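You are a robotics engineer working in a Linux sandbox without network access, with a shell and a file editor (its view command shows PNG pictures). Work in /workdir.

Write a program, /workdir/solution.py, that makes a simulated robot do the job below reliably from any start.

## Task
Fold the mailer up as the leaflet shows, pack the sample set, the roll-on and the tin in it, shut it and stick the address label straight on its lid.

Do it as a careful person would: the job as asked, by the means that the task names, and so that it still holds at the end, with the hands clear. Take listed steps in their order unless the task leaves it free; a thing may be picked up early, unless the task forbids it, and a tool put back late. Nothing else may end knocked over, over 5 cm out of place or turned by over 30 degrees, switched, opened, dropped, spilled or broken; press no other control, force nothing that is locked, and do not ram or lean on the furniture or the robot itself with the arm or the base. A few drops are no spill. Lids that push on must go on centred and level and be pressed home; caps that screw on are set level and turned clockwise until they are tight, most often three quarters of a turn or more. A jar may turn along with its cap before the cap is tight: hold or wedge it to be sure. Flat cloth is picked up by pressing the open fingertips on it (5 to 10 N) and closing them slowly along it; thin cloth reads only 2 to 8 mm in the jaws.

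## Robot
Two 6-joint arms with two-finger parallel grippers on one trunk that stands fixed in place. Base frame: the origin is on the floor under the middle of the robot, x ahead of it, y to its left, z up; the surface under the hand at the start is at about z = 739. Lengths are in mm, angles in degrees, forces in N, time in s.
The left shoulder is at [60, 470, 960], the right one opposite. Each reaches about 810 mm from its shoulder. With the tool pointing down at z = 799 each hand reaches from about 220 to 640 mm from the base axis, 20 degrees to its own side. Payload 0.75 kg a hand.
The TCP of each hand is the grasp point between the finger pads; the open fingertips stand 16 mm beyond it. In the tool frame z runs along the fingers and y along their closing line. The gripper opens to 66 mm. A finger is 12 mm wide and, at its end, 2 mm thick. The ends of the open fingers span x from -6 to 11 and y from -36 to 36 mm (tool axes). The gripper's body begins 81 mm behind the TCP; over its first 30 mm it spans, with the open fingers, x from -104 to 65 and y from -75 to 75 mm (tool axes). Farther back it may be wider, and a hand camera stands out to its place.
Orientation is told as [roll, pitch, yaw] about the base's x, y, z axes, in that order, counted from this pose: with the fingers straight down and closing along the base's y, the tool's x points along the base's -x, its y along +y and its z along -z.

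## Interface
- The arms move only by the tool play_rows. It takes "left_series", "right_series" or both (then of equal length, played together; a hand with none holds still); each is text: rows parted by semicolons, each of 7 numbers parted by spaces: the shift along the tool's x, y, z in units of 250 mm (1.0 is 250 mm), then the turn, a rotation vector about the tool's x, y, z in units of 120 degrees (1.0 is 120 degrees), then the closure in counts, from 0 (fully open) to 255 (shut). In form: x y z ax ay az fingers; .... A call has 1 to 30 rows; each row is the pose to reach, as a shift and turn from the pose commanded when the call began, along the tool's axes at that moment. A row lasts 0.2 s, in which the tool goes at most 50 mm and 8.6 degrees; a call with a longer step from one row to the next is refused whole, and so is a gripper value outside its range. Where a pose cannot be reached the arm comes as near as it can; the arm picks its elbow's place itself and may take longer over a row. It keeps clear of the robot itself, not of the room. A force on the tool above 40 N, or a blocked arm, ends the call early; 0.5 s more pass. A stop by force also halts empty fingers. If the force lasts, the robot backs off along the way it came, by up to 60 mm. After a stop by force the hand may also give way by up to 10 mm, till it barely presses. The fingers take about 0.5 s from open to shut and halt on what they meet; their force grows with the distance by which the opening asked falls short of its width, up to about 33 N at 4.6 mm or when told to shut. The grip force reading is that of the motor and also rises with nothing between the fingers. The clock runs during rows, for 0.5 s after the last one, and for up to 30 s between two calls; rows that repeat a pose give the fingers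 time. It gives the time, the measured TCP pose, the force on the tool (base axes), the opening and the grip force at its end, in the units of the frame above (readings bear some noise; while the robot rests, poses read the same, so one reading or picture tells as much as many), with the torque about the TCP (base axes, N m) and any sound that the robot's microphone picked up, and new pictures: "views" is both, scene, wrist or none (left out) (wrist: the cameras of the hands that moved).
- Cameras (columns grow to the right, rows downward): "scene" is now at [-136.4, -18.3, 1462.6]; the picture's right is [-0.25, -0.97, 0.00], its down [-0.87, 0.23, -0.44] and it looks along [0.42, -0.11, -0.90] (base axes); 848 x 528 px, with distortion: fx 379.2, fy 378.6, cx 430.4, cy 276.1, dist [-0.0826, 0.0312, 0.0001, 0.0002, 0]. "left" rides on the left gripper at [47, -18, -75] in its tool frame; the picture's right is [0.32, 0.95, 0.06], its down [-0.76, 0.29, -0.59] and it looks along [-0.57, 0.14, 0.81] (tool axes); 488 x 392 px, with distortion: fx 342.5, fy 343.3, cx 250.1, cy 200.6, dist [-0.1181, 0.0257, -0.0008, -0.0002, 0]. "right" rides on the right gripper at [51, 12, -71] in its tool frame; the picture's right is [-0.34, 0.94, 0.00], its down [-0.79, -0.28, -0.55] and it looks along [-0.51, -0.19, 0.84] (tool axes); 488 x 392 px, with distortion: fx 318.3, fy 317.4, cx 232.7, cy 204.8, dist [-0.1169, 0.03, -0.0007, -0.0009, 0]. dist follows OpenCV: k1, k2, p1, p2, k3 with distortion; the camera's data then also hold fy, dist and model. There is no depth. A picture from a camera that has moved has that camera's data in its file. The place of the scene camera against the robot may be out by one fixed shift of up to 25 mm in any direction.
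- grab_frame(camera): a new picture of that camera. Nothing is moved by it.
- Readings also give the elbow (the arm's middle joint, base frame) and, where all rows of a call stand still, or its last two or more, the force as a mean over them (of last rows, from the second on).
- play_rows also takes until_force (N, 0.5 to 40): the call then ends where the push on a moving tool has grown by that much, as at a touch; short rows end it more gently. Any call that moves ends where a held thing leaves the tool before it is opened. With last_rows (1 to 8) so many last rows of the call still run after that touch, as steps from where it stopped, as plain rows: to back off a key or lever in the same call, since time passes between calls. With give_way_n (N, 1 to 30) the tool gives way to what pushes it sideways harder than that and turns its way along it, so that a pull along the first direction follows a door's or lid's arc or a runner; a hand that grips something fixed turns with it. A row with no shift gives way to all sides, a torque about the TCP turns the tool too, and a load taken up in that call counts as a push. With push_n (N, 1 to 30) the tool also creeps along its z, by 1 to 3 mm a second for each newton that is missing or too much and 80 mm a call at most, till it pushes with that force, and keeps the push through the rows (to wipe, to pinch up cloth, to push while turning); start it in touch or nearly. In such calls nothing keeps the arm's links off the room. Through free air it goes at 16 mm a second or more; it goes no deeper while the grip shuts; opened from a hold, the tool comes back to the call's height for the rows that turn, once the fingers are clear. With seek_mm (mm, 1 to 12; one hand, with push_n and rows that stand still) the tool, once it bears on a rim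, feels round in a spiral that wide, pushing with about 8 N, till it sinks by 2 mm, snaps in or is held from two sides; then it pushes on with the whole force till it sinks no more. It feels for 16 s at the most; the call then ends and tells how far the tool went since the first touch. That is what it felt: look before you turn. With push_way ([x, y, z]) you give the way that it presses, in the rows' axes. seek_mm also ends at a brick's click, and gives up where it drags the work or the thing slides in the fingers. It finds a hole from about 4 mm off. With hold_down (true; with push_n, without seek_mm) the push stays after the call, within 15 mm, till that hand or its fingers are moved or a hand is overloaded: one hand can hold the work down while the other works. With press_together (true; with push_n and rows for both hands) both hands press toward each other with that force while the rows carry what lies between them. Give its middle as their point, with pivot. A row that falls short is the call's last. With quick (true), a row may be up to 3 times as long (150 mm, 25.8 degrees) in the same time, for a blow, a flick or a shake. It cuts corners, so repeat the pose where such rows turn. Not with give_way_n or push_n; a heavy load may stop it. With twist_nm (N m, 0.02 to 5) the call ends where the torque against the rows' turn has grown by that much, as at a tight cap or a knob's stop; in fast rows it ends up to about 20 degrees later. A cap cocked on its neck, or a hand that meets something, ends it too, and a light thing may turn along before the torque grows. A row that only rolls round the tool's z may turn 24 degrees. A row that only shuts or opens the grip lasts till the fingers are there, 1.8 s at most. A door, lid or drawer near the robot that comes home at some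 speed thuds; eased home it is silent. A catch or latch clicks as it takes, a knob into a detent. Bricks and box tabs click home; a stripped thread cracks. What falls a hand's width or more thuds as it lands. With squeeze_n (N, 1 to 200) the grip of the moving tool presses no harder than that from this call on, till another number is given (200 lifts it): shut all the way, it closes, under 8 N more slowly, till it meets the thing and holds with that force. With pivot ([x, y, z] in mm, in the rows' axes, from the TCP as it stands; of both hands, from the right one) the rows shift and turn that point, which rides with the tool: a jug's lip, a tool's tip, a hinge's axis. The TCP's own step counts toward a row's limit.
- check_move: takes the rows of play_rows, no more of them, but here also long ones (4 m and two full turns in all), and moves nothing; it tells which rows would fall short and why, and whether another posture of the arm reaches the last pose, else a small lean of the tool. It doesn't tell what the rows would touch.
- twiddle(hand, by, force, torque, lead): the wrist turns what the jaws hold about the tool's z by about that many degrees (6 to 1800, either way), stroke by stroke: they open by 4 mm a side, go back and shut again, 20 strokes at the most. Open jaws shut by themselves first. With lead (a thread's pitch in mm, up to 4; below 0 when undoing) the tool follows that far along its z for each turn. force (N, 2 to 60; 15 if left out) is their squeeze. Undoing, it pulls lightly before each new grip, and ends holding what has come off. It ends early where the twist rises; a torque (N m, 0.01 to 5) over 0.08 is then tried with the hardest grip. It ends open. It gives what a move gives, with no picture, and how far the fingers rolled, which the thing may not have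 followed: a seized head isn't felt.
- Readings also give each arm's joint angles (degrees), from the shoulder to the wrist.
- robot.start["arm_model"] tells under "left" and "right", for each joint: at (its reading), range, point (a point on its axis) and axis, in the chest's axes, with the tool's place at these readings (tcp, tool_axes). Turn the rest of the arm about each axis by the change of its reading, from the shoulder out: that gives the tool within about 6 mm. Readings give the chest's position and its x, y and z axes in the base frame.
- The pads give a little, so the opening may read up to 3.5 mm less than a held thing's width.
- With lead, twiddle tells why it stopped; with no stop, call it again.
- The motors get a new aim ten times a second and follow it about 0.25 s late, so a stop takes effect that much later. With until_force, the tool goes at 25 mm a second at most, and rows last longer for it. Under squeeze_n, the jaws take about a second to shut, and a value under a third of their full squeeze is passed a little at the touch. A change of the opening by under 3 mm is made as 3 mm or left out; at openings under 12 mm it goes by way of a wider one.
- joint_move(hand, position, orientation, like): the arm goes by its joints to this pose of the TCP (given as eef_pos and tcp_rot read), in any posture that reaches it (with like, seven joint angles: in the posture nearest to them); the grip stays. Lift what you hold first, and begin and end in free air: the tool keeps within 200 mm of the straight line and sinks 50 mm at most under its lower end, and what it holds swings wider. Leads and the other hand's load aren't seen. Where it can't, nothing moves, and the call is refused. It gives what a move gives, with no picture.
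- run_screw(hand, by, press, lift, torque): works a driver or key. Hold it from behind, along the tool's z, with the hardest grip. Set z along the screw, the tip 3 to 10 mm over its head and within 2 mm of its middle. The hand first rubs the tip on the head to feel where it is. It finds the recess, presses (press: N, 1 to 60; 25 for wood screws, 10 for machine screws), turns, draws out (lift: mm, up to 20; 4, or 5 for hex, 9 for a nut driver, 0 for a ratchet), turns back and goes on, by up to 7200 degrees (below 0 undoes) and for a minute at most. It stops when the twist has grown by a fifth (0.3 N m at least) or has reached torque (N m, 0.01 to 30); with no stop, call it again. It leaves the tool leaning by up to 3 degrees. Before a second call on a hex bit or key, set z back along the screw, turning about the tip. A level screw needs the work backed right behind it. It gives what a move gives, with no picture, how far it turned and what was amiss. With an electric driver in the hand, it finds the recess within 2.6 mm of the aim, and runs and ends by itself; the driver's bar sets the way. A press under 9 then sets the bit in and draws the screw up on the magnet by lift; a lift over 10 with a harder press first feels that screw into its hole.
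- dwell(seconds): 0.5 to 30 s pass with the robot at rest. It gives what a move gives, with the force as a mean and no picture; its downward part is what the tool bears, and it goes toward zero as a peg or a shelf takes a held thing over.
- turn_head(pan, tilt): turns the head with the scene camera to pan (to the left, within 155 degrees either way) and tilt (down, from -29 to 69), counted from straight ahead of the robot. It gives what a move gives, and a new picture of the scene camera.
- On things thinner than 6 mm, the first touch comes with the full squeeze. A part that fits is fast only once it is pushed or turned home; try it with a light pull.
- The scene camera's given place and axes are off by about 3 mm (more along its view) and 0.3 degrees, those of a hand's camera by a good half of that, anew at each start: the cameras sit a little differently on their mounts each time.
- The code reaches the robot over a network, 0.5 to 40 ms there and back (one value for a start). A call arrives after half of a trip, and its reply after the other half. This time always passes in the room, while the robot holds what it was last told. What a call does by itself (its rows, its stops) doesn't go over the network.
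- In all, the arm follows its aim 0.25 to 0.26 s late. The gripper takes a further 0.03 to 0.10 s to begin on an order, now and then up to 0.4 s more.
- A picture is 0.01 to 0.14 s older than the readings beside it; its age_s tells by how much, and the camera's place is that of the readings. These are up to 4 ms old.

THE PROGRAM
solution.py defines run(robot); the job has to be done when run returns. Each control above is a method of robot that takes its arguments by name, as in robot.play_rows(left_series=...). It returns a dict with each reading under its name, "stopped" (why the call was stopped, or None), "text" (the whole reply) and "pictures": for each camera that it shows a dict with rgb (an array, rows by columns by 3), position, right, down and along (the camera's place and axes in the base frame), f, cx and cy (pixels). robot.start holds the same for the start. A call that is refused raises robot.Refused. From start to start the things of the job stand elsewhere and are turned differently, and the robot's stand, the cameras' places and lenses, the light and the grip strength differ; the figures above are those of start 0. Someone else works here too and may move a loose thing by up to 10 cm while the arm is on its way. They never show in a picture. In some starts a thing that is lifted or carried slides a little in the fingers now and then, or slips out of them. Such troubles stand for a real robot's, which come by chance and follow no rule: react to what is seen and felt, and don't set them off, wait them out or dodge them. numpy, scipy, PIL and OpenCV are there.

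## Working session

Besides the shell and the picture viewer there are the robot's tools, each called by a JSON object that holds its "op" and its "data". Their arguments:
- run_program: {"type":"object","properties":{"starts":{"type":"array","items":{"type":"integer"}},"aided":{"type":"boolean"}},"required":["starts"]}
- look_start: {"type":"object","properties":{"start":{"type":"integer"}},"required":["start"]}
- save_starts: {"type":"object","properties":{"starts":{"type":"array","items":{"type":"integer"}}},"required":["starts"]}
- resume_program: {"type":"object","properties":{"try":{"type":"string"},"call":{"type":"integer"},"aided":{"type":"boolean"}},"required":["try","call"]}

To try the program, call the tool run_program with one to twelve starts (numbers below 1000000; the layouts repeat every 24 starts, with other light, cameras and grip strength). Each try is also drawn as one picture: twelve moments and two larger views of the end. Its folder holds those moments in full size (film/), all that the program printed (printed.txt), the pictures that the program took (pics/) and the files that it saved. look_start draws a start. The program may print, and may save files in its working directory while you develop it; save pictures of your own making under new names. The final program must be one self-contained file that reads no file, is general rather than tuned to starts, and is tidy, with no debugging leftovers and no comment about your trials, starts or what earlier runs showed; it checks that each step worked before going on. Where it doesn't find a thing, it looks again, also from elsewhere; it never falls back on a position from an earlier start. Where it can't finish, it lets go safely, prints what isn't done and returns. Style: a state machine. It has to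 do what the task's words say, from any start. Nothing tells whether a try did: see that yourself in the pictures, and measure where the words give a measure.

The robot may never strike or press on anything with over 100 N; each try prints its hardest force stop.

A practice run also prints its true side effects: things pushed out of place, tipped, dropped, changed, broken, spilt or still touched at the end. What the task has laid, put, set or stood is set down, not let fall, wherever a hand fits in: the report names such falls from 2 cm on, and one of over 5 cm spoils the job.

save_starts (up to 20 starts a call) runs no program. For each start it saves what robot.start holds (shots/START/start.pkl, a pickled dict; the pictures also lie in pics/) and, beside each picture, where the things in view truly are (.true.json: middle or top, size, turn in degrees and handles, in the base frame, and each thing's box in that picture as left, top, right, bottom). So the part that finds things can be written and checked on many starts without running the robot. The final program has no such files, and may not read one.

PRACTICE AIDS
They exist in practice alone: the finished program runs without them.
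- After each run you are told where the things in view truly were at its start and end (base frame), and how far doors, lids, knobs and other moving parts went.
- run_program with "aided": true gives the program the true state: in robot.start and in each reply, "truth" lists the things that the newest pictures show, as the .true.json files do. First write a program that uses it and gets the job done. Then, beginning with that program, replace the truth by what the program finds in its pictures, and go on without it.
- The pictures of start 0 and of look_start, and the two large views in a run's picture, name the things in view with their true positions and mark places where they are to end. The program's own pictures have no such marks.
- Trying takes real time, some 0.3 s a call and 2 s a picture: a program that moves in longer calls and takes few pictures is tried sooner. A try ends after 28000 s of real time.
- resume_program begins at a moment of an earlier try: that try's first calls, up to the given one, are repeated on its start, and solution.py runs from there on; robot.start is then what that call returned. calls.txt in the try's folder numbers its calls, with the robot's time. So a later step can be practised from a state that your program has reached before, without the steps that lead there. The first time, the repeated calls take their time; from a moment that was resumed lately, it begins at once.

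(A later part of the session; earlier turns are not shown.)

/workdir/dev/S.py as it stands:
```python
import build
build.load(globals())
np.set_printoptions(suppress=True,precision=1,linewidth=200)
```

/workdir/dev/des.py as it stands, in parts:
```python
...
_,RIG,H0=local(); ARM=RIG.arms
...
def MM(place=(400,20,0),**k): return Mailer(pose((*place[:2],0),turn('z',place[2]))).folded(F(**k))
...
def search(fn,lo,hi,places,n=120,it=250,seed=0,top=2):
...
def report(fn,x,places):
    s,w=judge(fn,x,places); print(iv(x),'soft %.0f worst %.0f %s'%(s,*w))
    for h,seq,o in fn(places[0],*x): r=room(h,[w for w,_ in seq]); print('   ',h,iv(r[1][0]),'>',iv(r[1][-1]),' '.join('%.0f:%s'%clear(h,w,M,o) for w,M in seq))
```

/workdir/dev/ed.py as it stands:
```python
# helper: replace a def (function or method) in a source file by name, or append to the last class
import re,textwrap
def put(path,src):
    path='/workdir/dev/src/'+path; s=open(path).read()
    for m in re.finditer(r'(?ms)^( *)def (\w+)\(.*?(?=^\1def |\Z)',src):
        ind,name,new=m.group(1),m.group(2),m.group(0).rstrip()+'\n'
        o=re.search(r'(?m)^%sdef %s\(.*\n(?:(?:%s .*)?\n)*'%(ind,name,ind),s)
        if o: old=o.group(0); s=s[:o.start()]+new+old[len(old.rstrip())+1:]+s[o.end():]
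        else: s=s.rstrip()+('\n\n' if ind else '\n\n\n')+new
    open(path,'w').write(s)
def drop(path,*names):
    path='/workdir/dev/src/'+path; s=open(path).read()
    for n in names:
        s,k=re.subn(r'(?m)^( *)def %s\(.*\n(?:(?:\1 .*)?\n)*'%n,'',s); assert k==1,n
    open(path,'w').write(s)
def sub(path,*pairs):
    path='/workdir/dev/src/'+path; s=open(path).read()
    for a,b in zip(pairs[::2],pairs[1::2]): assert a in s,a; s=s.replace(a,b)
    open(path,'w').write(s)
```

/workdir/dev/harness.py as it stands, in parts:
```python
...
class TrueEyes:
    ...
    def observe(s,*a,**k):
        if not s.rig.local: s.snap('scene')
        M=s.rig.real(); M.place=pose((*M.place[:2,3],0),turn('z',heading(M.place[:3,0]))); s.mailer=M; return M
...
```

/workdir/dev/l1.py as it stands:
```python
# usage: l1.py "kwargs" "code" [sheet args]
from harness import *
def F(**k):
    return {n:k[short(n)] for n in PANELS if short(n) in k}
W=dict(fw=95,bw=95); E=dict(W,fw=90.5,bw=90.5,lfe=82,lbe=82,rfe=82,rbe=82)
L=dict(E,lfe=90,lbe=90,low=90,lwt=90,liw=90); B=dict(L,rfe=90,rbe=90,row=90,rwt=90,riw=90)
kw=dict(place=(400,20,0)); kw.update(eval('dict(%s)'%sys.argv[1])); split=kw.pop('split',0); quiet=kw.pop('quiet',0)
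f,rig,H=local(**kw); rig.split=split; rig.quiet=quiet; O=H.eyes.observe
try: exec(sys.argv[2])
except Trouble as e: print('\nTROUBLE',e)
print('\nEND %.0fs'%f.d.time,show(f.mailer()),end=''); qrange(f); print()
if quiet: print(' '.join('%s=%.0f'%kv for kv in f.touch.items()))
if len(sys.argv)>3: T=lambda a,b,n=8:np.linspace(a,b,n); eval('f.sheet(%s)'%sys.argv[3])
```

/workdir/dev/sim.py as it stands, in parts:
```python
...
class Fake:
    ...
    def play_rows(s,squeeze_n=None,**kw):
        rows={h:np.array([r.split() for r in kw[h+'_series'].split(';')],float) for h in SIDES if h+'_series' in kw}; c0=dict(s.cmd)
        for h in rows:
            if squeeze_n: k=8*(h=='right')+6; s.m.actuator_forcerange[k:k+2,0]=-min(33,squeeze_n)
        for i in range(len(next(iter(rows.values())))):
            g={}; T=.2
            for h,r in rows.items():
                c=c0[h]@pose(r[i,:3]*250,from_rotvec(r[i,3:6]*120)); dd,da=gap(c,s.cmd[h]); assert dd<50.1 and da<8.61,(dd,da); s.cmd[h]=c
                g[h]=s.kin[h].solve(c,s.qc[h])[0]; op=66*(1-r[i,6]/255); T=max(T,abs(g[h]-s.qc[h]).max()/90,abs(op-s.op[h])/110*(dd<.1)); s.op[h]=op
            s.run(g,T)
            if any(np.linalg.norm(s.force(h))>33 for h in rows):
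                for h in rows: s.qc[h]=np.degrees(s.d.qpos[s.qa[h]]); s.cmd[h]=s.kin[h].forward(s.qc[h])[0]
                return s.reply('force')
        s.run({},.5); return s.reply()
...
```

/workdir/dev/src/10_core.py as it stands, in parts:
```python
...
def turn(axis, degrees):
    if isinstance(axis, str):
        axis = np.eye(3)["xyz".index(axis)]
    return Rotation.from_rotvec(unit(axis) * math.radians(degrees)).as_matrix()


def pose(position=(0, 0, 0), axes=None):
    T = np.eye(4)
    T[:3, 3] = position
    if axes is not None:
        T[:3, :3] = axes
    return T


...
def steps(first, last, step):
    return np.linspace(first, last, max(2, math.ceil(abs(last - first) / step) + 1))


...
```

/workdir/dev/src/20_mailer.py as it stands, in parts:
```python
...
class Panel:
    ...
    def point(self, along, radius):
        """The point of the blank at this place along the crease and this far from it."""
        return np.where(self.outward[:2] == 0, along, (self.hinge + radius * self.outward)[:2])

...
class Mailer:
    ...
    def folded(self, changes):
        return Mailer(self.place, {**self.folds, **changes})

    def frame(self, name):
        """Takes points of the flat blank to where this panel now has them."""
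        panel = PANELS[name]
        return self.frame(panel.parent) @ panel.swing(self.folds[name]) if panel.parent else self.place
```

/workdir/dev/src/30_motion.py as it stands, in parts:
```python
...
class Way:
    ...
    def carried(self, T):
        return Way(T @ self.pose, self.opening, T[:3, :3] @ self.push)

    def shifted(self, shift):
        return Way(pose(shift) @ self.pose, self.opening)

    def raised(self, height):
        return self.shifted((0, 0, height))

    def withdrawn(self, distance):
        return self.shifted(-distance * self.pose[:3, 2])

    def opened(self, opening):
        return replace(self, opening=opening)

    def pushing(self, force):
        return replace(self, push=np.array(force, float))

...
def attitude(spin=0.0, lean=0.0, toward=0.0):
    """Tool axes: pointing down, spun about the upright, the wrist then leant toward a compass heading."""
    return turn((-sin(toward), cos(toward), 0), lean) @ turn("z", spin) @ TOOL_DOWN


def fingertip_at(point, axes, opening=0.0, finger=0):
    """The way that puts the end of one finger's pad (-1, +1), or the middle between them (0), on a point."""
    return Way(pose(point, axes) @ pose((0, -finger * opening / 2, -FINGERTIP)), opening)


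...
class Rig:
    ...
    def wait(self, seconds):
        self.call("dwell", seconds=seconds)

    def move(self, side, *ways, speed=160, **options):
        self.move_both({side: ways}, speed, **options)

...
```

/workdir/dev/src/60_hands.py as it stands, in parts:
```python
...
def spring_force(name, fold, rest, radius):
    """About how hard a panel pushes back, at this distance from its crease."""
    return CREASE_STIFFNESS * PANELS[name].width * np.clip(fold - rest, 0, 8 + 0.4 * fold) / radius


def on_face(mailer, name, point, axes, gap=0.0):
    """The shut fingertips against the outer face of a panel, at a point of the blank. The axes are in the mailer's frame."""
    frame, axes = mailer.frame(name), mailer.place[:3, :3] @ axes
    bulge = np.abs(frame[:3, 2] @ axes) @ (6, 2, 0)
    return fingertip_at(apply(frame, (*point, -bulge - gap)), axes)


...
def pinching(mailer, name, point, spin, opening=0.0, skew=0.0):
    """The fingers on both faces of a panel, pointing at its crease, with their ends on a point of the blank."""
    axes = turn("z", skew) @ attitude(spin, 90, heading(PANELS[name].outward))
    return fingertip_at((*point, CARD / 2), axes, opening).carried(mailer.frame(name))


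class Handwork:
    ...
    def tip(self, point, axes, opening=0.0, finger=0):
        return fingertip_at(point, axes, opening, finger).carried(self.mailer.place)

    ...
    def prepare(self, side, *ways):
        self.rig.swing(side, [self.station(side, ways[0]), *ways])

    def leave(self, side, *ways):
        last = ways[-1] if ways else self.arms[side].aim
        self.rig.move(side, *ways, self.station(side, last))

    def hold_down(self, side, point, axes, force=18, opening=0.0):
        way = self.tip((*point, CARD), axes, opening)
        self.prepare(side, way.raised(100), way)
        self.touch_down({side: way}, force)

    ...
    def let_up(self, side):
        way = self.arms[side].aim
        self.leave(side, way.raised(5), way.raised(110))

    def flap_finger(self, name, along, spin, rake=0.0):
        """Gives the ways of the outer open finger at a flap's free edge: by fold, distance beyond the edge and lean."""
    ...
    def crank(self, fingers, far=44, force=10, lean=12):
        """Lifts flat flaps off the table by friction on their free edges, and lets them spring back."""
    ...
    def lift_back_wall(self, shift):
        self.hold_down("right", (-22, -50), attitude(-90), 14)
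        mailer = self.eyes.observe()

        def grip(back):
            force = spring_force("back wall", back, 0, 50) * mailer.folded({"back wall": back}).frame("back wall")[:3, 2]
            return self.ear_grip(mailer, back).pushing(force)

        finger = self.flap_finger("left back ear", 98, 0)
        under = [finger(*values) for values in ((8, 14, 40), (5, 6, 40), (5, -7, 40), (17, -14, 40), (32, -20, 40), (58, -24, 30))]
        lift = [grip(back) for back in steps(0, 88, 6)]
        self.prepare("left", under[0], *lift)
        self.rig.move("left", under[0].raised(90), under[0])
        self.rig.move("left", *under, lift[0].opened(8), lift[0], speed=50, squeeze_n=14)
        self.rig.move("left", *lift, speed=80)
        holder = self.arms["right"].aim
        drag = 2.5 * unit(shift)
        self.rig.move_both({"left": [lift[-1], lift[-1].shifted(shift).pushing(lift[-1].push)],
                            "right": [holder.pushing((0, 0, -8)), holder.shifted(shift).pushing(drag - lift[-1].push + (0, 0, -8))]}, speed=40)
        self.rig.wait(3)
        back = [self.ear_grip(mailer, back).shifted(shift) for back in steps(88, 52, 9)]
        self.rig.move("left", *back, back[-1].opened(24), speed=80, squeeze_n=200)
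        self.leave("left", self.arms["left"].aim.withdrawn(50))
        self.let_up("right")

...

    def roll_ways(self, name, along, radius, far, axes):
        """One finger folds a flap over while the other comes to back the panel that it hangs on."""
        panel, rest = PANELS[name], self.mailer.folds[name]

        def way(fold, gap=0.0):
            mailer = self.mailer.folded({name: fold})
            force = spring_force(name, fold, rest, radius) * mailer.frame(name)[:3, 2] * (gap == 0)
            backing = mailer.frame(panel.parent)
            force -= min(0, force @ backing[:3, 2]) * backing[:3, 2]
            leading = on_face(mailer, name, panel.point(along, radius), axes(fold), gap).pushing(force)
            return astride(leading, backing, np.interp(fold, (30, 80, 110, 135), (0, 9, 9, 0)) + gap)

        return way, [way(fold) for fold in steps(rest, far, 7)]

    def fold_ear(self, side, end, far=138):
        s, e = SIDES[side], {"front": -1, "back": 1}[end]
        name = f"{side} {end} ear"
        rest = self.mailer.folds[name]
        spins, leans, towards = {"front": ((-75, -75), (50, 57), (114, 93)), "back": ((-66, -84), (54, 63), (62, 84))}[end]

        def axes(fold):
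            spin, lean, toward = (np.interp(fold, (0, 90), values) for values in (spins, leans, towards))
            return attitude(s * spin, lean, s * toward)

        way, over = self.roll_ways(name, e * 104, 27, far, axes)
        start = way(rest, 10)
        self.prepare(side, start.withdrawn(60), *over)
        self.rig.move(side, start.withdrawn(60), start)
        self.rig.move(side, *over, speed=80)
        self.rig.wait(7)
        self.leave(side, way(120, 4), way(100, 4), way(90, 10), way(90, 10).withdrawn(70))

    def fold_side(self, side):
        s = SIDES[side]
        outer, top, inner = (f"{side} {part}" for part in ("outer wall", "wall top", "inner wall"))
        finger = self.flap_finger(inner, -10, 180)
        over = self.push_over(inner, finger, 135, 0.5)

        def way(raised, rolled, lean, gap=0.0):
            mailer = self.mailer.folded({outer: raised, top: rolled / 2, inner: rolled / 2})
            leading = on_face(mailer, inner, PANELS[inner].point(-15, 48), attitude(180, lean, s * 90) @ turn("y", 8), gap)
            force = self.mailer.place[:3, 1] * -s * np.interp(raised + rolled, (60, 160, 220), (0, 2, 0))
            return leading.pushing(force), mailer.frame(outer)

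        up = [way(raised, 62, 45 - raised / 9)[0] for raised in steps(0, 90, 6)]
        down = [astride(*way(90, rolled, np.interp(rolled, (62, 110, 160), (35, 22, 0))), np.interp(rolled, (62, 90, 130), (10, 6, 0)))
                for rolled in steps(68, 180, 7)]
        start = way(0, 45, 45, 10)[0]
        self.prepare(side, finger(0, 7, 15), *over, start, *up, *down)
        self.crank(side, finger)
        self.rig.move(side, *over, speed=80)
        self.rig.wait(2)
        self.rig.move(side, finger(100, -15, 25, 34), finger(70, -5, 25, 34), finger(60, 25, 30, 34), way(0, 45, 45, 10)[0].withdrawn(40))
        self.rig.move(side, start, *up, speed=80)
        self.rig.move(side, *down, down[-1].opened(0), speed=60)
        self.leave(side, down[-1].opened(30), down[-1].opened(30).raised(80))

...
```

```bash
cd /workdir/dev; python3 -c "import mujoco;print(mujoco.__version__)"; sed -i 's/speed=50, squeeze_n=14)/speed=50)/; s/speed=80, squeeze_n=200)/speed=80)/' src/60_hands.py; python3 l1.py "place=(300,-70,0),folds=F(lbe=14,rbe=14,liw=10,riw=10)" "H.lift_back_wall(vec(100,80,0)); O(); H.fold_front_wall()" "T(12,19,8),views=((130,30),),scale=1.1,centre=(50,80,60)"
```

```text
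3.10.0

1 2s prepare:52 (300 -70 -0 y0.0 t0) liw:10 lbe:14 riw:10 rbe:14 |   q 25,-2,110,0,72,115
2 6s touch_down:65 (300 -70 -0 y-0.0 t0) | R.f+:floor=12 R.f-:floor=11  [R lag -1,-1,-2 F 0,0,19 o-0]
3 6s touch_down:67  |   [R lag 0,0,0 F 0,-1,19 o-0]
4 8s prepare:52 lwt:-1 rwt:-1 |   q 27,2,115,46,53,1
5 10s lift_back_wall:138  |   [L lag -1,1,-2 F 0,0,0 o66]
6 13s lift_back_wall:139 (300 -70 0 y-0.2 t0) fw:1 lbe:62 | L.f+:lbe=41 L.f-:lbe=42  [L lag -1,-1,-1 F -5,4,5 o3]
7 17s lift_back_wall:140 (294 -69 -0 y2.2 t0) bw:33 lid:-1 lwt:0 lbe:63 row:1 |   [L lag 6,1,4 F 2,3,3 o15]
8 18s lift_back_wall:143 (308 -46 1 y-4.5 t0) fw:0 bw:37 low:-1 lwt:-1 lbe:61 | R.f+:floor=33 R.f-:floor=14  STOPPED force [L lag 0,0,0 F 3,-5,-6 o13] [R lag 0,0,0 F -13,-7,34 o-0]
TROUBLE the move was stopped: force

END 18s (308 -46 1 y-4.5 t0) bw:37 liw:10 lbe:61 riw:10 rbe:14
 left [ 27.   1.  83.  -9.  15. -19.] [ 59.  43. 115.  68.  80.  40.] min|j5| 15.0
 right [25. -3. 95. -0. 42. 40.] [ 58.  37. 112.   0.  80. 148.] min|j5| 42.0
```

View /workdir/pics/m.png

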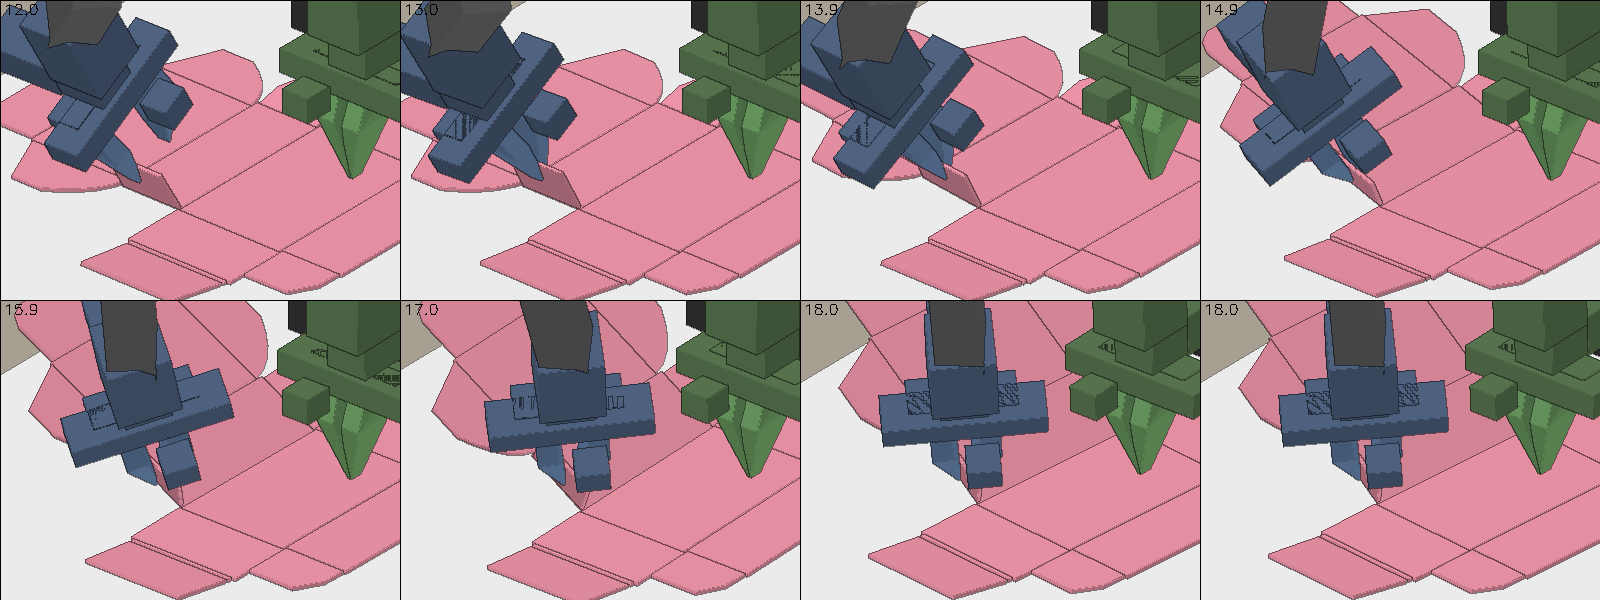

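```bash
cd /workdir/dev; cat > d2.py <<'E'
from des import *
def mk(w0,w1,**k):
  def lift(pl,sp,k0,b0,b1):
    seq=[]
    for w in np.linspace(w0,w1,4):
        M=MM(pl,bw=w,liw=12,lbe=np.interp(w,(w0,w1),(b0,b1)),**k); seq.append((pinching(M,'left back ear',(106,122),180*(sp>0),0,k0),M))
    return [('left',seq,None)]
  return lift
if sys.argv[1]=='a': search(mk(0,74),(-50,-40,40,15),(-49,0,65,65),[(300,-70,0),(300,-130,-6),(290,0,6)],n=50,it=100,top=2)
else:
  for sp in (-50,50): search(mk(33,90,fw=88),(sp,-65,15,15),(sp+1,-20,65,65),[(400,20,0),(400,-20,-6),(400,65,6)],n=50,it=80,top=1)
E
python3 d2.py a > o1 & python3 d2.py b > o2; wait; cat o1 o2
```

```text
-49,-18,51,27 soft 2 worst 4 left joints (300, -130, -6)
    left 36,51,76,52,58,-1 > 46,38,123,152,48,-154 19:rail/table 32:rail/table 33:rail/table 9:cam/table
-49,-17,50,31 soft 2 worst 6 left joints (300, -130, -6)
    left 36,50,78,53,57,-3 > 49,37,124,161,47,-158 17:rail/table 32:rail/table 32:cam/card 9:cam/table
-49,-34,61,15 soft 14 worst 17 left joints (400, -20, -6)
    left 30,44,76,28,55,-2 > 24,36,113,104,41,-143 45:d405/card 38:rail/card 31:rail/card 21:cam/card
51,-38,65,27 soft 2 worst 5 left cam/card @3
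    left 31,47,70,-157,-62,5 > 30,32,118,-57,-31,-149 22:cam/card 15:cam/card 10:cam/card 5:cam/card
```

```bash
cd /workdir/dev; python3 - <<'E'
from ed import *
put('60_hands.py','''
    def ear_grip(self, back, ear, skew, rest=None):
        """The left hand's hold on the back ear, by which it turns the back wall."""
        mailer = self.mailer.folded({"back wall": back, "left back ear": ear})
        force = 0 if rest is None else spring_force("back wall", back, rest, 90)
        return pinching(mailer, "left back ear", (106, 122), 0, 0, skew).pushing(force * mailer.frame("back wall")[:3, 2])

    def lift_back_wall(self):
        self.hold_down("right", (0, -20), attitude(-90), 20)
        self.eyes.observe()
        finger = self.flap_finger("left back ear", 102, 0, 8)
        under = [finger(*values) for values in ((8, 14, 40), (5, 6, 40), (5, -7, 40), (17, -14, 40), (32, -22, 40), (48, -28, 40))]
        lift = [self.ear_grip(back, 51 - back / 3, -18, 0) for back in steps(0, 72, 6)]
        lower = [self.ear_grip(back, 30, -18) for back in steps(66, 36, 10)]
        self.prepare("left", under[0], *lift)
        self.rig.move("left", under[0].raised(90), under[0])
        self.rig.move("left", *under, lift[0].opened(8), lift[0], speed=50)
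        self.rig.move("left", *lift, speed=80)
        self.rig.wait(7)
        self.rig.move("left", *lower, lower[-1].opened(20), speed=80)
        self.leave("left", self.arms["left"].aim.withdrawn(50))
        self.let_up("right")

    def hold_back_wall(self, upright=87):
        rest, ear = self.mailer.folds["back wall"], self.mailer.folds["left back ear"]
        first = self.ear_grip(rest, ear + 15, -34)
        lift = [self.ear_grip(back, np.interp(back, (rest, 90), (ear + 15, 15)), -34, rest) for back in steps(rest, upright, 6)]
        self.prepare("left", first, *lift)
        self.rig.move("left", first.withdrawn(70).opened(36), first.opened(36), first)
        self.rig.move("left", *lift, lift[-1].pushing((0, 0, -10)), speed=80)
''')
E
python3 l1.py "place=(300,-70,0),folds=F(lbe=14,rbe=14,liw=10,riw=10)" "H.lift_back_wall(); O(); H.slide_blank(pose((400,20,0))); O(); H.fold_front_wall(); O(); H.hold_back_wall()" 
```

```text
1 2s prepare:52 (300 -70 -0 y0.0 t0) liw:10 lbe:14 riw:10 rbe:14 |   q 25,-2,110,0,72,115
2 6s touch_down:65 (300 -70 -0 y-0.0 t0) lwt:-1 | R.f+:floor=10 R.f-:floor=9  [R lag -1,-1,-2 F 0,0,19 o-0]
3 7s touch_down:67  |   [R lag 0,0,0 F 0,-1,23 o-0]
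4 8s prepare:52  |   q 30,-2,120,46,43,3
5 10s lift_back_wall:134 rwt:-1 |   [L lag -1,1,-2 F 0,0,0 o66]
6 13s lift_back_wall:135 (300 -70 -0 y-0.1 t0) fw:1 lbe:51 | L.f+:lbe=48 L.f-:lbe=44  [L lag -3,-1,-1 F -6,2,-1 o3]
7 16s lift_back_wall:136 (299 -69 -0 y0.1 t0) fw:0 bw:72 lid:-1 lbe:27 |   [L lag -2,0,-4 F 3,-3,-1 o3]
8 23s lift_back_wall:137 (298 -68 -0 y0.3 t0) |  
9 26s lift_back_wall:138 (299 -68 -0 y0.1 t0) fw:1 bw:32 lbe:24 |   [L lag 0,0,-1 F 0,0,0 o20]
10 28s leave:56 fw:0 bw:31 lbe:22 |   [L lag 0,0,0 F 0,0,0 o20]
11 31s leave:56 (299 -68 0 y0.2 t0) lwt:0 rwt:0 | R.f+:floor=13 R.f-:floor=13  [R lag 0,0,0 F 0,0,0 o-0]
12 33s prepare:52  |   q 43,11,93,0,76,43
13 35s prepare:52  |   q 25,-2,111,0,72,25
14 38s touch_down:65 (299 -68 -0 y0.2 t0) lwt:1 rwt:1 | L.f+:low=9 L.f-:low=10 R.f+:row=10 R.f-:row=9  [L lag -1,1,-2 F 0,0,19 o-0] [R lag -1,-1,-2 F 0,0,19 o-0]
15 39s touch_down:67 (299 -68 -0 y0.1 t0) |   [L lag 0,0,0 F 0,0,22 o-0] [R lag 0,0,0 F 0,0,22 o-0]
16 43s slide_blank:122 (390 7 -0 y3.0 t0) lwt:0 rwt:0 | L.f-:low=21 R.f+:row=21  [L lag -2,-1,0 F -4,-1,9 o-0] [R lag 0,-7,0 F -4,-5,10 o-0]
17 45s slide_blank:123 (390 7 0 y3.0 t0) | L.f+:low=3 L.f-:low=6 R.f+:row=7 R.f-:row=2  [L lag -2,-2,1 F 0,0,0 o-0] [R lag 0,0,1 F 0,0,0 o-0]
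18 47s slide_blank:124  |   [L lag -1,0,0 F 0,0,0 o-0] [R lag 0,0,0 F 0,0,0 o-0]
19 48s prepare:52  |   q 34,4,103,0,73,37
20 51s touch_down:65 (390 7 -0 y3.0 t0) lwt:-1 | L.f-:floor=19  [L lag -1,0,-2 F -2,2,19 o66]
21 51s touch_down:67 rwt:-1 | L.f-:floor=38  STOPPED force [L lag 0,0,0 F -3,4,36 o66]
TROUBLE the move was stopped: force

END 51s (390 7 -0 y3.0 t0) bw:31 liw:10 lbe:22 riw:10 rbe:14
 left [  21.   -3.   55.   -1.   22. -151.] [ 58.  54. 123. 150.  80.  58.] min|j5| 22.0
 right [25. -4. 74. -0. 37. 25.] [ 58.  46. 116.   0.  80. 148.] min|j5| 37.0
```

```bash
cd /workdir/dev; sed -i 's/force(h))>33/force(h))>48/' sim.py; python3 l1.py "place=(400,20,0),folds=F(bw=36,lbe=22,rbe=14,liw=10,riw=10)" "H.fold_front_wall(); O(); H.hold_back_wall(); O(); H.fold_ear('right','back'); O(); H.fold_ear('right','front')" 
```

```text
1 1s prepare:52 (400 20 0 y-0.0 t0) bw:30 lid:-1 liw:10 lbe:22 riw:10 rbe:14 | leaflet:tf=1  q 33,2,105,0,73,33
2 5s touch_down:65 (400 20 -0 y-0.0 t0) lwt:-1 | L.f-:floor=22  [L lag -1,0,-1 F -1,2,18 o66]
3 6s touch_down:67 low:1 rwt:-1 |   [L lag 0,0,0 F -1,3,29 o66]
4 8s prepare:52 (400 20 -0 y0.0 t0) fw:1 | L.f+:floor=6  q 36,-3,114,3,53,123
5 11s each:90 (400 19 -0 y0.0 t0) | L.f+:floor=14 R.f-:table=47  [R lag -1,-1,1 F -1,-3,15 o66]
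6 13s each:90 (400 20 -0 y-0.1 t0) fw:0 lfe:1 | R.f-:table=15 R.f-:fw=10  [R lag -3,1,1 F -6,-2,3 o66]
7 15s each:90 (401 19 -0 y0.1 t0) fw:47 lfe:-1 |   [R lag -6,-1,-8 F -6,2,3 o66]
8 17s each:90 fw:18 low:2 lfe:0 | L.f+:floor=14 R.f-:fw=6  [R lag -1,0,-1 F 0,0,0 o66]
9 18s fold_front_wall:159  |   [R lag -1,0,-1 F 0,0,0 o66] [R lag -1,0,-1 F 0,0,0 o66]
TROUBLE the right arm does not reach [374. -41.  70.]

END 18s (401 19 -0 y0.1 t0) fw:18 bw:30 low:2 liw:10 lbe:22 riw:10 rbe:14
 left [32.  1. 56.  0. 64. 32.] [ 47.  57. 105.   0.  80.  47.] min|j5| 64.0
 right [ 36.  -5.  65. -10.  17.  40.] [ 69.  49. 113.   4.  80. 164.] min|j5| 17.0
```

```bash
cd /workdir/dev; cat > d3.py <<'E'
from des import *
for y in (-20,65):
  H0.eyes.mailer=MM((400,y,0))
  for sp,rake,v in ((-90,0,45),(-90,-10,45),(90,10,10),(90,20,30)):
    f=H0.flap_finger('front wall',v,sp,rake); print(y,sp,rake,end=' '); qs(ARM['right'],[f(0,0,13),f(80,-12,20),f(152,-12,35,20)])
E
python3 d3.py
```

```text
-20 -90 0 right 69,51,69,-15,57,166  65,48,62,-20,63,164  66,53,65,-41,54,178
-20 -90 -10 right 67,45,81,-12,40,164  64,42,75,-18,46,162  64,47,78,-45,38,183
-20 90 10 right 65,40,91,-13,35,-16  62,36,86,-19,41,-18  63,42,88,-50,33,8
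-20 90 20 right 64,40,95,-6,22,-23  60,35,90,-13,29,-23  61,42,91,-59,21,16
65 -90 0 right 72,70,2,-12,100,159!145  69,70,2,-18,91,157!32  69,70,2,-33,85,159!162
65 -90 -10 right 70,62,47,-10,58,164  67,61,37,-16,65,160  68,65,41,-34,54,170
65 90 10 right 69,54,64,-11,49,-16  66,51,57,-17,55,-19  67,56,59,-39,46,-4
65 90 20 right 68,52,69,-7,36,-19  65,49,63,-13,42,-21  65,54,65,-40,33,-2
```

```bash
cd /workdir/dev; python3 - <<'E'
from ed import *
put('60_hands.py','''
    def start_front_wall(self):
        self.hold_down("left", (38, 30), attitude(0), 26)
        self.eyes.observe()
        finger = self.flap_finger("front wall", 30, 90, 12)
        self.prepare("right", finger(0, 7, 12))
        self.crank({"right": finger}, 55)
        self.leave("right", self.arms["right"].aim.raised(80))
        self.let_up("left")

    def fold_front_wall(self, far=152):
        name = "front wall"
        self.hold_down("left", (-5, 162), attitude(90, 18, 90), 20, FULL_OPENING)
        rest = self.eyes.observe().folds[name]
        finger = self.flap_finger(name, 25, 90, 20)

        def over(fold):
            beyond, lean = (np.interp(fold, (rest - 6, rest + 25, rest + 60, 160), values) for values in ((-1, -6, -12, -12), (13, 15, 20, 35)))
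            force = spring_force(name, fold, 0, 71 + beyond) * self.mailer.folded({name: max(fold, 60)}).frame(name)[:3, 2]
            return finger(fold, beyond, lean, np.interp(fold, (60, 110), (66, 30))).pushing(force)

        ways = [finger(rest - 8, 8, 13), *map(over, steps(rest - 8, far, 6))]
        self.prepare("right", *ways)
        self.rig.move("right", ways[0].raised(110), ways[0])
        self.rig.move("right", *ways, speed=80)
        self.rig.wait(7)
        self.eyes.observe()
        back = [finger(fold, -12, 25, 30) for fold in steps(far, 75, 10)]
        self.leave("right", *back, back[-1].raised(60))
        self.let_up("left")
''')
E
python3 l1.py "place=(400,20,0),folds=F(bw=38,lbe=22,rbe=14,liw=10,riw=10)" "H.start_front_wall(); O(); H.fold_front_wall(); O(); H.hold_back_wall(); O(); H.fold_ear('right','back'); O(); H.fold_ear('right','front')" 
```

```text
1 1s prepare:52 (400 20 0 y-0.0 t0) bw:32 lid:-1 liw:10 lbe:22 riw:10 rbe:14 |   q 33,2,105,0,73,33
2 5s touch_down:65 (400 20 -0 y-0.0 t0) lwt:-1 | L.f+:floor=9 L.f-:floor=10  [L lag -1,0,-2 F 0,0,16 o-0]
3 6s touch_down:67 (400 20 -0 y0.0 t0) low:1 rwt:-1 | L.f+:floor=14 L.f-:floor=15  [L lag 0,0,0 F 0,1,29 o-0]
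4 8s prepare:52 fw:1 |   q 36,-3,114,3,53,-57
5 12s each:90  | R.f+:table=14  [R lag -1,-1,1 F -1,-3,14 o66]
6 13s each:90 (400 20 -0 y-0.0 t0) fw:0 lfe:1 | R.f+:fw=7  [R lag -3,1,1 F -6,-2,3 o66]
7 16s each:90 (401 20 -0 y0.5 t0) fw:18 lfe:0 | R.f+:fw=13 L.cam:R.f-=7  [R lag -4,-2,-6 F -6,0,4 o66]
8 17s each:90  |   [R lag -1,0,-1 F 0,0,0 o66]
9 20s leave:56  |   [R lag 0,0,0 F 0,0,0 o66]
10 24s leave:56 (401 20 -0 y0.4 t0) low:0 lwt:0 rwt:0 | L.f+:floor=17  [L lag 0,0,0 F 0,0,0 o-0]
11 26s prepare:52  |   q 23,-2,113,18,64,106
12 28s touch_down:65 (400 20 0 y0.4 t0) lwt:2 | L.f-:low=17 L.f+:low=9  [L lag -1,0,0 F -2,2,24 o66]
13 29s touch_down:67 (400 20 -0 y0.3 t0) lwt:3 | L.f+:low=16  [L lag 0,0,0 F 0,0,35 o66]
14 30s prepare:52 (400 20 0 y0.3 t0) |   q 32,-6,118,14,48,-68
15 33s fold_front_wall:155  |   [R lag -1,0,-1 F 0,0,0 o66]
16 39s fold_front_wall:156 (406 23 -0 y0.3 t0) fw:139 lwt:2 lfe:-5 rfe:-5 | L.f-:low=42 R.f+:fw=28  [R lag -3,4,13 F -12,-15,23 o30]
17 46s fold_front_wall:157 (407 28 -0 y-1.0 t0) fw:138 |  
18 51s leave:56 (409 30 0 y-1.2 t0) fw:82 lfe:0 rfe:0 | L.f+:lfe=33  [R lag 0,0,0 F 0,0,0 o30]
19 54s leave:56 (408 27 -0 y-0.1 t0) lwt:0 | L.f+:low=17 L.f-:low=16 L.f+:lfe=0 leaflet:tf=0  [L lag 0,0,0 F 0,0,0 o66]
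20 56s prepare:52  |   q 9,4,114,45,76,-39
21 59s hold_back_wall:242 (410 21 0 y0.4 t0) bw:33 lbe:36 | L.f+:lbe=37 L.f-:lbe=37  [L lag 1,-2,1 F 0,0,0 o3]
22 62s hold_back_wall:243 (402 22 2 y-0.6 t1) fw:83 bw:87 lid:0 low:1 lbe:16 row:-1 rwt:-1 |   [L lag -5,-2,0 F 3,-3,13 o3]
23 64s prepare:52 (402 22 2 y-0.5 t1) |   q 13,12,110,55,81,-76
24 66s fold_ear:190 (402 22 2 y-0.4 t1) bw:86 |   [R lag -2,0,-2 F 0,0,0 o4]
25 70s fold_ear:191 (402 23 2 y-0.4 t1) fw:84 bw:87 rbe:131 | R.f+:rbe=5  [R lag 4,-4,0 F 0,-6,3 o24]
26 77s fold_ear:192 (403 25 2 y-0.2 t1) bw:86 lid:1 rbe:126 rlw:1 | R.d405:rlw=2 R.f-:bw=2 
27 80s leave:56 (404 24 2 y-0.0 t1) fw:83 bw:87 lid:0 rbe:75 rlw:0 | R.f+:rbe=3  [R lag 0,0,0 F 0,0,0 o48]
28 84s prepare:52 (404 24 2 y0.1 t1) bw:86 |   q 21,-9,133,-113,-35,76
29 86s fold_ear:190 (403 24 2 y0.1 t1) |   [R lag 0,0,0 F 0,0,0 o-0]
30 91s fold_ear:191 (422 19 2 y9.1 t1) fw:85 lwt:-1 lbe:7 | R.f-:rfe=1 R.f-:fw=1  [R lag -4,5,1 F 0,0,0 o24]
31 98s fold_ear:192 (423 17 2 y9.9 t1) fw:83 lwt:0 lbe:6 | R.f-:fw=1 
32 100s leave:56 (426 16 2 y11.5 t1) lbe:5 | R.f-:fw=2 R.f-:rfe=0  [R lag 0,0,0 F 0,0,0 o50]
END 100s (426 16 2 y11.5 t1) fw:83 bw:86 liw:10 lbe:5 riw:10 rbe:75
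 left [   8.   -5.   47.   -0.   32. -137.] [ 48.  61. 114. 100.  83. 111.] min|j5| 32.0
 right [   9.  -11.   68. -113.  -59. -123.] [ 68.  55. 142.  88.  81.  76.] min|j5| 25.0
```

```bash
cd /workdir/dev; cat > d2.py <<'E'
from des import *
def fork(M,r,v,k,b,op):
    axes=turn('x',b)@turn('z',k)@attitude(0,90,90)
    return fingertip_at((58.8+r,v,0),axes,op,1).carried(M.frame('back wall'))
def lift(pl,r,k0,k1,b0):
    seq=[]
    for w in (28,45,62,76,90):
        b=np.interp(w,(28,70),(b0,0)); M=MM(pl,bw=w,liw=12,lbe=b,fw=85); seq.append((fork(M,r,84,np.interp(w,(28,90),(k0,k1)),b,np.interp(w,(45,90),(50,3))),M))
    return [('left',seq,None)]
PL=[(400,20,0),(400,-20,-6),(400,65,6)]
search(lift,(45,-35,-35,10),(63,0,-10,35),PL,n=30,it=80,top=1)
report(lift,(60,-20,-24,20),PL)
E
python3 d2.py
```

```text
56,-11,-24,25 soft -1 worst 3 left rail/table @0
    left 23,50,87,88,54,-67 > 23,46,98,93,57,-140 3:rail/table 9:rail/table 10:cam/table 9:cam/table 9:rail/card
60,-20,-24,20 soft -5 worst -1 left f1/card @1
    left 21,56,75,76,65,-57 > 23,45,98,93,57,-139 2:f1/card -1:f1/card 10:rail/card 9:rail/card 7:rail/card
```

```bash
cd /workdir/dev; python3 - <<'E'
from ed import *
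put('60_hands.py','''
    def hold_back_wall(self, upright=87):
        """Raises the back wall with a finger behind it, and shuts the jaws on it."""
        self.hold_down("right", (-22, -55), attitude(-90), 20)
        rest = self.eyes.observe().folds["back wall"]

        def behind(fold, depth=12.0, gap=0.0):
            frame = self.mailer.folded({"back wall": fold}).frame("back wall")
            axes = turn("x", np.interp(fold, (28, 70), (25, 0))) @ turn("z", np.interp(fold, (28, 90), (-11, -23))) @ attitude(0, 90, 90)
            way = fingertip_at((116, 95 - depth, -gap), axes, np.interp(fold, (45, 85), (50, 14)), 1).carried(frame)
            return way.pushing(spring_force("back wall", fold, rest, 57) * frame[:3, 2])

        start = behind(rest, 12, 6)
        lift = [behind(fold, np.interp(fold, (rest, upright), (12, 18))) for fold in steps(rest, upright, 6)]
        shut = pinching(self.mailer.folded({"back wall": upright}), "back wall", (116, 77), 0)
        shut = Way(lift[-1].pose @ pose((0, (lift[-1].opening - CARD) / 2, 0)), 0, lift[-1].push)
        self.prepare("left", start, *lift)
        self.rig.move("left", start.withdrawn(90), start)
        self.rig.move("left", *lift, shut, shut, speed=80)
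        self.rig.move("left", Way(self.arms["left"].pose).pushing((0, 0, -6)))
        self.let_up("right")

    def raise_side(self, side):
        s = SIDES[side]
        inner = side + " inner wall"

        def outer_finger(v, z, lean):
            return self.tip((-15, s * v, z), attitude(180, lean, s * 90) @ turn("y", 8), FULL_OPENING, -s)

        path = [outer_finger(*key) for key in ((256, 4, 48), (236, 4, 48), (226, 22, 48), (205, 52, 45), (170, 82, 40),
                                               (125, 102, 32), (85, 106, 25), (60, 98, 20))]
        self.prepare(side, *path)
        self.rig.move(side, path[0].raised(100), path[0].raised(8))
        self.rig.move(side, *path, path[-1].pushing((0, -s * 2, 0)), speed=70)
        self.rig.wait(5)
        self.leave(side, *path[:3:-1], path[4].shifted((0, s * 15, 70)))

    def roll_side(self, side):
        s = SIDES[side]

        def inner_finger(v, z, lean, opening):
            return self.tip((-15, s * v, z), attitude(180, lean, s * 90) @ turn("y", 8), opening, s)

        path = [inner_finger(*key) for key in ((180, 85, 45, 60), (150, 92, 45, 60), (110, 100, 48, 60), (66, 98, 48, 58),
                                               (55, 75, 28, 55), (60, 48, 12, 44), (74, 36, 0, 28), (95, 34, 0, 0))]
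        self.prepare(side, *path)
        self.rig.move(side, path[0].raised(70), path[0])
        self.rig.move(side, *path, speed=60)
        self.rig.wait(1)
        self.eyes.observe()
        self.leave(side, path[-1].opened(30), path[-1].opened(30).raised(90))
''')
sub('60_hands.py','''        shut = pinching(self.mailer.folded({"back wall": upright}), "back wall", (116, 77), 0)\n''','')
drop('60_hands.py','fold_side')
E
python3 l1.py "place=(400,20,0),folds=F(fw=83,bw=38,lbe=22,rbe=14,liw=10,riw=10)" "H.hold_back_wall(); O(); H.fold_ear('right','back'); O(); H.fold_ear('right','front'); O(); H.raise_side('right'); O(); rig.split=1; H.roll_side('right')" 
```

```text
1 2s prepare:52 (399 20 7 y-0.3 t7) fw:83 bw:32 lid:-1 lwt:-1 liw:10 lbe:22 rwt:-1 riw:10 rbe:14 | leaflet:tf=0  q 38,5,100,0,74,127
2 6s touch_down:65 (397 20 -0 y-0.6 t0) lwt:0 | R.f-:floor=12 R.f+:floor=14  [R lag -1,-1,-2 F 0,0,17 o-0]
3 7s touch_down:67 lwt:-1 |   [R lag 0,0,0 F 0,-1,22 o-0]
4 9s prepare:52  |   q 2,4,129,72,72,-69
5 12s hold_back_wall:227 (397 21 -0 y-0.6 t0) row:1 |   [L lag 0,0,-1 F 0,0,0 o50]
6 15s hold_back_wall:228 (398 20 -0 y-1.1 t0) bw:86 lid:0 lbe:1 | R.f-:floor=25 L.f+:llw=25 L.f+:lbe=28 L.f+:bw=27 L.f-:lbe=8 L.f-:bw=33  [L lag 2,10,-7 F -1,6,-1 o3]
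7 15s hold_back_wall:229 (397 21 -0 y-0.7 t0) bw:85 low:1 | L.f+:lbe=19  [L lag -1,0,-1 F 0,-5,4 o3]
8 19s leave:56 (398 21 -0 y0.8 t0) bw:84 lbe:0 row:0 rwt:0 | L.f-:lbe=22  [R lag 0,0,0 F 0,0,0 o-0]
9 22s prepare:52 (398 21 -0 y0.7 t0) | L.f+:lbe=16  q 13,12,108,-126,-82,103
10 24s fold_ear:190 (397 21 -0 y0.7 t0) |   [R lag -1,0,-1 F 0,0,0 o4]
11 28s fold_ear:191 (397 22 -0 y0.8 t0) bw:83 low:0 rbe:134 | R.f+:rbe=5  [R lag 5,-5,0 F 0,-6,3 o24]
12 35s fold_ear:192 (395 25 -0 y0.6 t0) rbe:133 |  
13 38s leave:56 (399 24 -0 y0.9 t0) bw:84 rbe:79 |   [R lag 0,0,0 F 0,0,0 o48]
14 40s prepare:52 (399 24 -0 y1.0 t0) | L.f+:lbe=11 L.f-:lbe=13  q 21,-9,133,-113,-37,75
15 42s fold_ear:190 (399 25 -0 y1.0 t0) |   [R lag 0,0,0 F 0,0,0 o-0]
16 46s fold_ear:191 (418 37 -0 y3.0 t0) fw:90 low:1 lwt:0 rfe:8 | L.f-:lbe=29 R.f-:rfe=12 R.f-:fw=1  [R lag -4,4,1 F 0,-1,1 o24]
17 53s fold_ear:192 (415 34 -0 y2.7 t0) fw:92 bw:85 low:0 lwt:-1 |  
18 56s leave:56 (413 33 -0 y2.4 t0) fw:83 bw:84 low:1 | R.f-:rfe=2  [R lag 0,0,0 F 0,0,0 o50]
19 58s prepare:52 (411 32 -0 y2.2 t0) |   q 19,-3,127,-119,-50,-18
20 59s raise_side:251 (410 31 -0 y2.1 t0) | R.rail:feeder=89  STOPPED force [R lag 0,0,0 F -33,-27,88 o65]
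TROUBLE the move was stopped: force

END 59s (410 31 -0 y2.1 t0) fw:83 bw:84 liw:10 riw:10 rfe:8 rbe:79
 left [   2.    2.   86.    0.   56. -137.] [ 40.  52. 129.  94.  80.  40.] min|j5| 56.0
 right [   9.  -10.   60. -126.  -82.  -53.] [ 54.  56. 142.   0.  80. 144.] min|j5| 25.0
```

```bash
cd /workdir/dev; cat > d1.py <<'E'
from des import *
PL=[(400,20,0),(400,-20,-5),(400,65,5)]
def mk(end):
  e={'front':-1,'back':1}[end]
  def fn(pl,s0,s1,l0,l1,t0,t1):
    out=[]
    for side,s in SIDES.items():
      seq=[]; name=f'{side} {end} ear'
      for a in (8*(e>0),45,90,115,142):
        M=MM(pl,fw=85,bw=88,liw=10,riw=10).folded({name:a}); sp,l,t=(np.interp(a,(0,142),v) for v in ((s0,s0+s1),(l0,l1),(t0,t1)))
        w=on_face(M,name,(e*(58.8+np.interp(a,(0,142),(18,30))),s*(95+43)),attitude(s*sp,l,s*t))
        if w.pose[:3,2]@M.frame(name)[:3,2]<sin(24): w=w.shifted((0,0,-200*(sin(24)-w.pose[:3,2]@M.frame(name)[:3,2])-30))
        seq.append((w,M))
      out.append((side,seq,None))
    return out
  return fn
if sys.argv[1]=='a': search(mk('front'),(-180,-60,25,25,110,40),(180,60,50,55,180,110),PL,n=50,it=90,top=1)
else: search(mk('back'),(-180,-60,25,25,20,80),(180,60,55,60,75,170),PL,n=60,it=90,top=1)
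E
time (python3 d1.py a > o1 & python3 d1.py b > o2; wait); cat o1 o2
```

```text
154,2,43,25,165,93 soft -28 worst -24 right d405/hard @0
    left 64,28,130,74,-33,139 > 44,40,102,42,26,164 -24:d405/hard 4:d405/hard 16:f1/card 12:rail/card -1:rail/card
    right 67,32,122,-95,33,-51 > 48,43,94,-144,-27,-6 -24:d405/hard 4:d405/hard 16:f-1/card 12:rail/card -1:rail/card
-131,41,51,54,44,82 soft -20 worst -13 right joints (400, 65, 5)
    left 20,62,59,46,87,-123 > 28,45,95,78,51,-121 4:cam/table 2:d405/card -5:d405/card -5:rail2/card -7:d405/card
    right 24,65,52,-133,-87,62 > 33,48,89,-102,-49,64 4:cam/table 2:d405/card -5:d405/card -5:rail2/card -7:d405/card
real	0m35.849s
user	0m45.207s
sys	0m0.469s
```

```bash
cd /workdir/dev; python3 - <<'E'
from ed import *
sub('60_hands.py','def roll_ways(self, name, along, radius, far, axes)','def roll_ways(self, name, point, far, axes)','panel.point(along, radius), axes(fold)','panel.point(*point(fold)), axes(fold)',
'''        way, over = self.roll_ways(name, e * 104, 27, far, axes)''','''        def point(fold):
            return e * np.interp(fold, (0, 70), (104 if e > 0 else 87, 104)), np.interp(fold, (70, 120), (40, 32))

        way, over = self.roll_ways(name, point, far, axes)''','far=138','far=144',
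'''self.tip((-15, s * v, z), attitude(180, lean, s * 90) @ turn("y", 8), FULL_OPENING, -s)''','''self.tip((-32, s * v, z), attitude(180, lean, s * 90) @ turn("y", 10), FULL_OPENING, -s)''',
'(256, 4, 48), (236, 4, 48), (226, 22, 48), (205, 52, 45)','(255, 3, 42), (239, 3, 42), (229, 22, 42), (205, 52, 42)')
E
python3 l1.py "place=(400,40,0),folds=F(fw=83,bw=38,lbe=22,rbe=14,liw=10,riw=10)" "rig.quiet=1; H.hold_back_wall(); O(); rig.quiet=0; H.fold_ear('right','back'); O(); H.fold_ear('right','front'); O(); rig.split=2; H.raise_side('right'); O(); rig.split=1; H.roll_side('right')" 
```

```text
Traceback (most recent call last):
  File "/workdir/dev/l1.py", line 9, in <module>
    try: exec(sys.argv[2])
         ~~~~^^^^^^^^^^^^^
  File "<string>", line 1, in <module>
  File "/workdir/dev/src/60_hands.py", line 190, in fold_ear
    way, over = self.roll_ways(name, point, far, axes)
                ~~~~~~~~~~~~~~^^^^^^^^^^^^^^^^^^^^^^^^
  File "/workdir/dev/src/60_hands.py", line 175, in roll_ways
    return way, [way(fold) for fold in steps(rest, far, 7)]
                 ~~~^^^^^^
  File "/workdir/dev/src/60_hands.py", line 169, in way
    force = spring_force(name, fold, rest, radius) * mailer.frame(name)[:3, 2] * (gap == 0)
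                                           ^^^^^^
NameError: name 'radius' is not defined
```

```bash
cd /workdir/dev; sed -i 's/spring_force(name, fold, rest, radius) \* mailer/spring_force(name, fold, rest, point(fold)[1]) * mailer/' src/60_hands.py
python3 l1.py "place=(400,40,0),folds=F(fw=83,bw=38,lbe=22,rbe=14,liw=10,riw=10)" "rig.quiet=1; H.hold_back_wall(); O(); rig.quiet=0; H.fold_ear('right','back'); O(); H.fold_ear('right','front'); O(); rig.split=2; H.raise_side('right'); O(); rig.split=1; H.roll_side('right')" | sed 's/L\.f[+-]:[a-z]*=[0-9]* *//g'
```

```text
9 22s prepare:52 (398 41 -0 y0.8 t0) fw:83 bw:84 low:1 lwt:-1 liw:10 riw:10 rbe:14 | leaflet:tf=0 R.f-:floor=20 R.f+:floor=20 q 16,13,107,-124,-80,105
10 24s fold_ear:193 (398 41 -0 y0.7 t0) | [R lag -1,0,-2 F 0,0,0 o8]
11 28s fold_ear:194 (401 42 0 y2.4 t0) bw:82 lbe:-1 rbe:129 rlw:1 | R.f+:rbe=4 R.d405:rlw=6 R.f-:bw=6  [R lag 7,-7,1 F -1,-6,2 o25]
12 36s fold_ear:195 (400 44 0 y2.1 t0) lbe:0 | R.f-:bw=3 
13 39s leave:56 (400 43 0 y1.1 t0) bw:84 row:-1 rbe:75 rlw:0 | R.d405:rlw=1  [R lag 0,0,0 F 0,0,0 o57]
14 40s prepare:52  | q 25,-7,132,-112,-34,77
15 42s fold_ear:193  |   [R lag 0,0,0 F 0,0,0 o-0]
16 47s fold_ear:194 (399 46 0 y-0.2 t0) fw:92 bw:85 lbe:1 row:0 rfe:131 | R.f-:rfe=10 R.f+:fw=17  [R lag 5,-3,1 F -2,-9,5 o26]
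17 54s fold_ear:195 (397 49 -0 y-0.5 t0) bw:84 low:0 rfe:136 | 
18 56s leave:56 (400 48 -0 y0.4 t0) fw:83 lwt:0 rfe:79 | R.f-:rfe=3  [R lag 0,0,0 F 0,0,0 o61]
TROUBLE the right arm has no posture for [365.  13. 124.]

END 56s (400 48 -0 y0.4 t0) fw:83 bw:84 liw:10 riw:10 rfe:79 rbe:75
 left [  -2.    2.   88.    0.   57. -139.] [ 40.  51. 129.  92.  80.  40.] min|j5| 57.0
 right [  13.   -9.   52. -124.  -80.    2.] [ 55.  57. 141.   0.  80. 145.] min|j5| 25.0
```

```bash
cd /workdir/dev; cat > d3.py <<'E'
from des import *
K=((255, 3, 42), (229, 22, 42), (205, 52, 42), (170, 82, 40),(125, 102, 32), (85, 106, 25), (60, 98, 20))
K2=((180, 85, 45, 60), (110, 100, 48, 60), (66, 98, 48, 58),(55, 75, 28, 55), (60, 48, 12, 44), (74, 36, 0, 28), (95, 34, 0, 0))
for y in (-20,65):
  H0.eyes.mailer=MM((400,y,0)); s=-1
  for sp,rake in ((180,0),(180,8)):
    print(y,sp,rake,end=' '); qs(ARM['right'],[H0.tip((-32, s * v, z), attitude(sp, l, s * 90) @ turn("y", rake), 66, -s) for v,z,l in K],(0,50,-120),2)
    print(y,sp,rake,end=' '); qs(ARM['right'],[H0.tip((-20, s * v, z), attitude(sp, l, s * 90) @ turn("y", rake), o, s) for v,z,l,o in K2],(0,50,-120),2)
E
python3 d3.py
```

```text
-20 180 0 right 14,28,128,76,42,-233  22,21,125,71,41,-217  38,19,109,42,39,-172  48,29,89,18,48,-142
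-20 180 0 right 17,24,124,74,45,-224  33,28,114,81,39,-215  45,34,93,12,45,-143  48,38,87,0,55,-132
-20 180 8 right 15,26,134,93,37,-248  24,18,131,86,33,-228  41,16,115,41,28,-170  51,27,94,9,39,-133
-20 180 8 right 19,21,131,88,38,-237  35,26,119,97,32,-228  48,31,99,3,35,-133  51,35,93,-8,47,-124
65 180 0 right 27,31,121,82,37,-225  34,25,115,72,35,-206  46,28,94,35,39,-157  55,42,66,14,56,-132
65 180 0 right 30,28,116,78,39,-216  42,35,100,78,34,-202  52,45,73,9,53,-133  54,50,63,0,67,-126
65 180 8 right 30,29,127,102,31,-241  37,23,121,87,26,-218  49,25,99,29,29,-151  57,39,72,5,48,-124
65 180 8 right 32,25,122,94,31,-229  45,32,106,93,25,-214  55,42,79,0,45,-125  57,47,70,-8,59,-120
```

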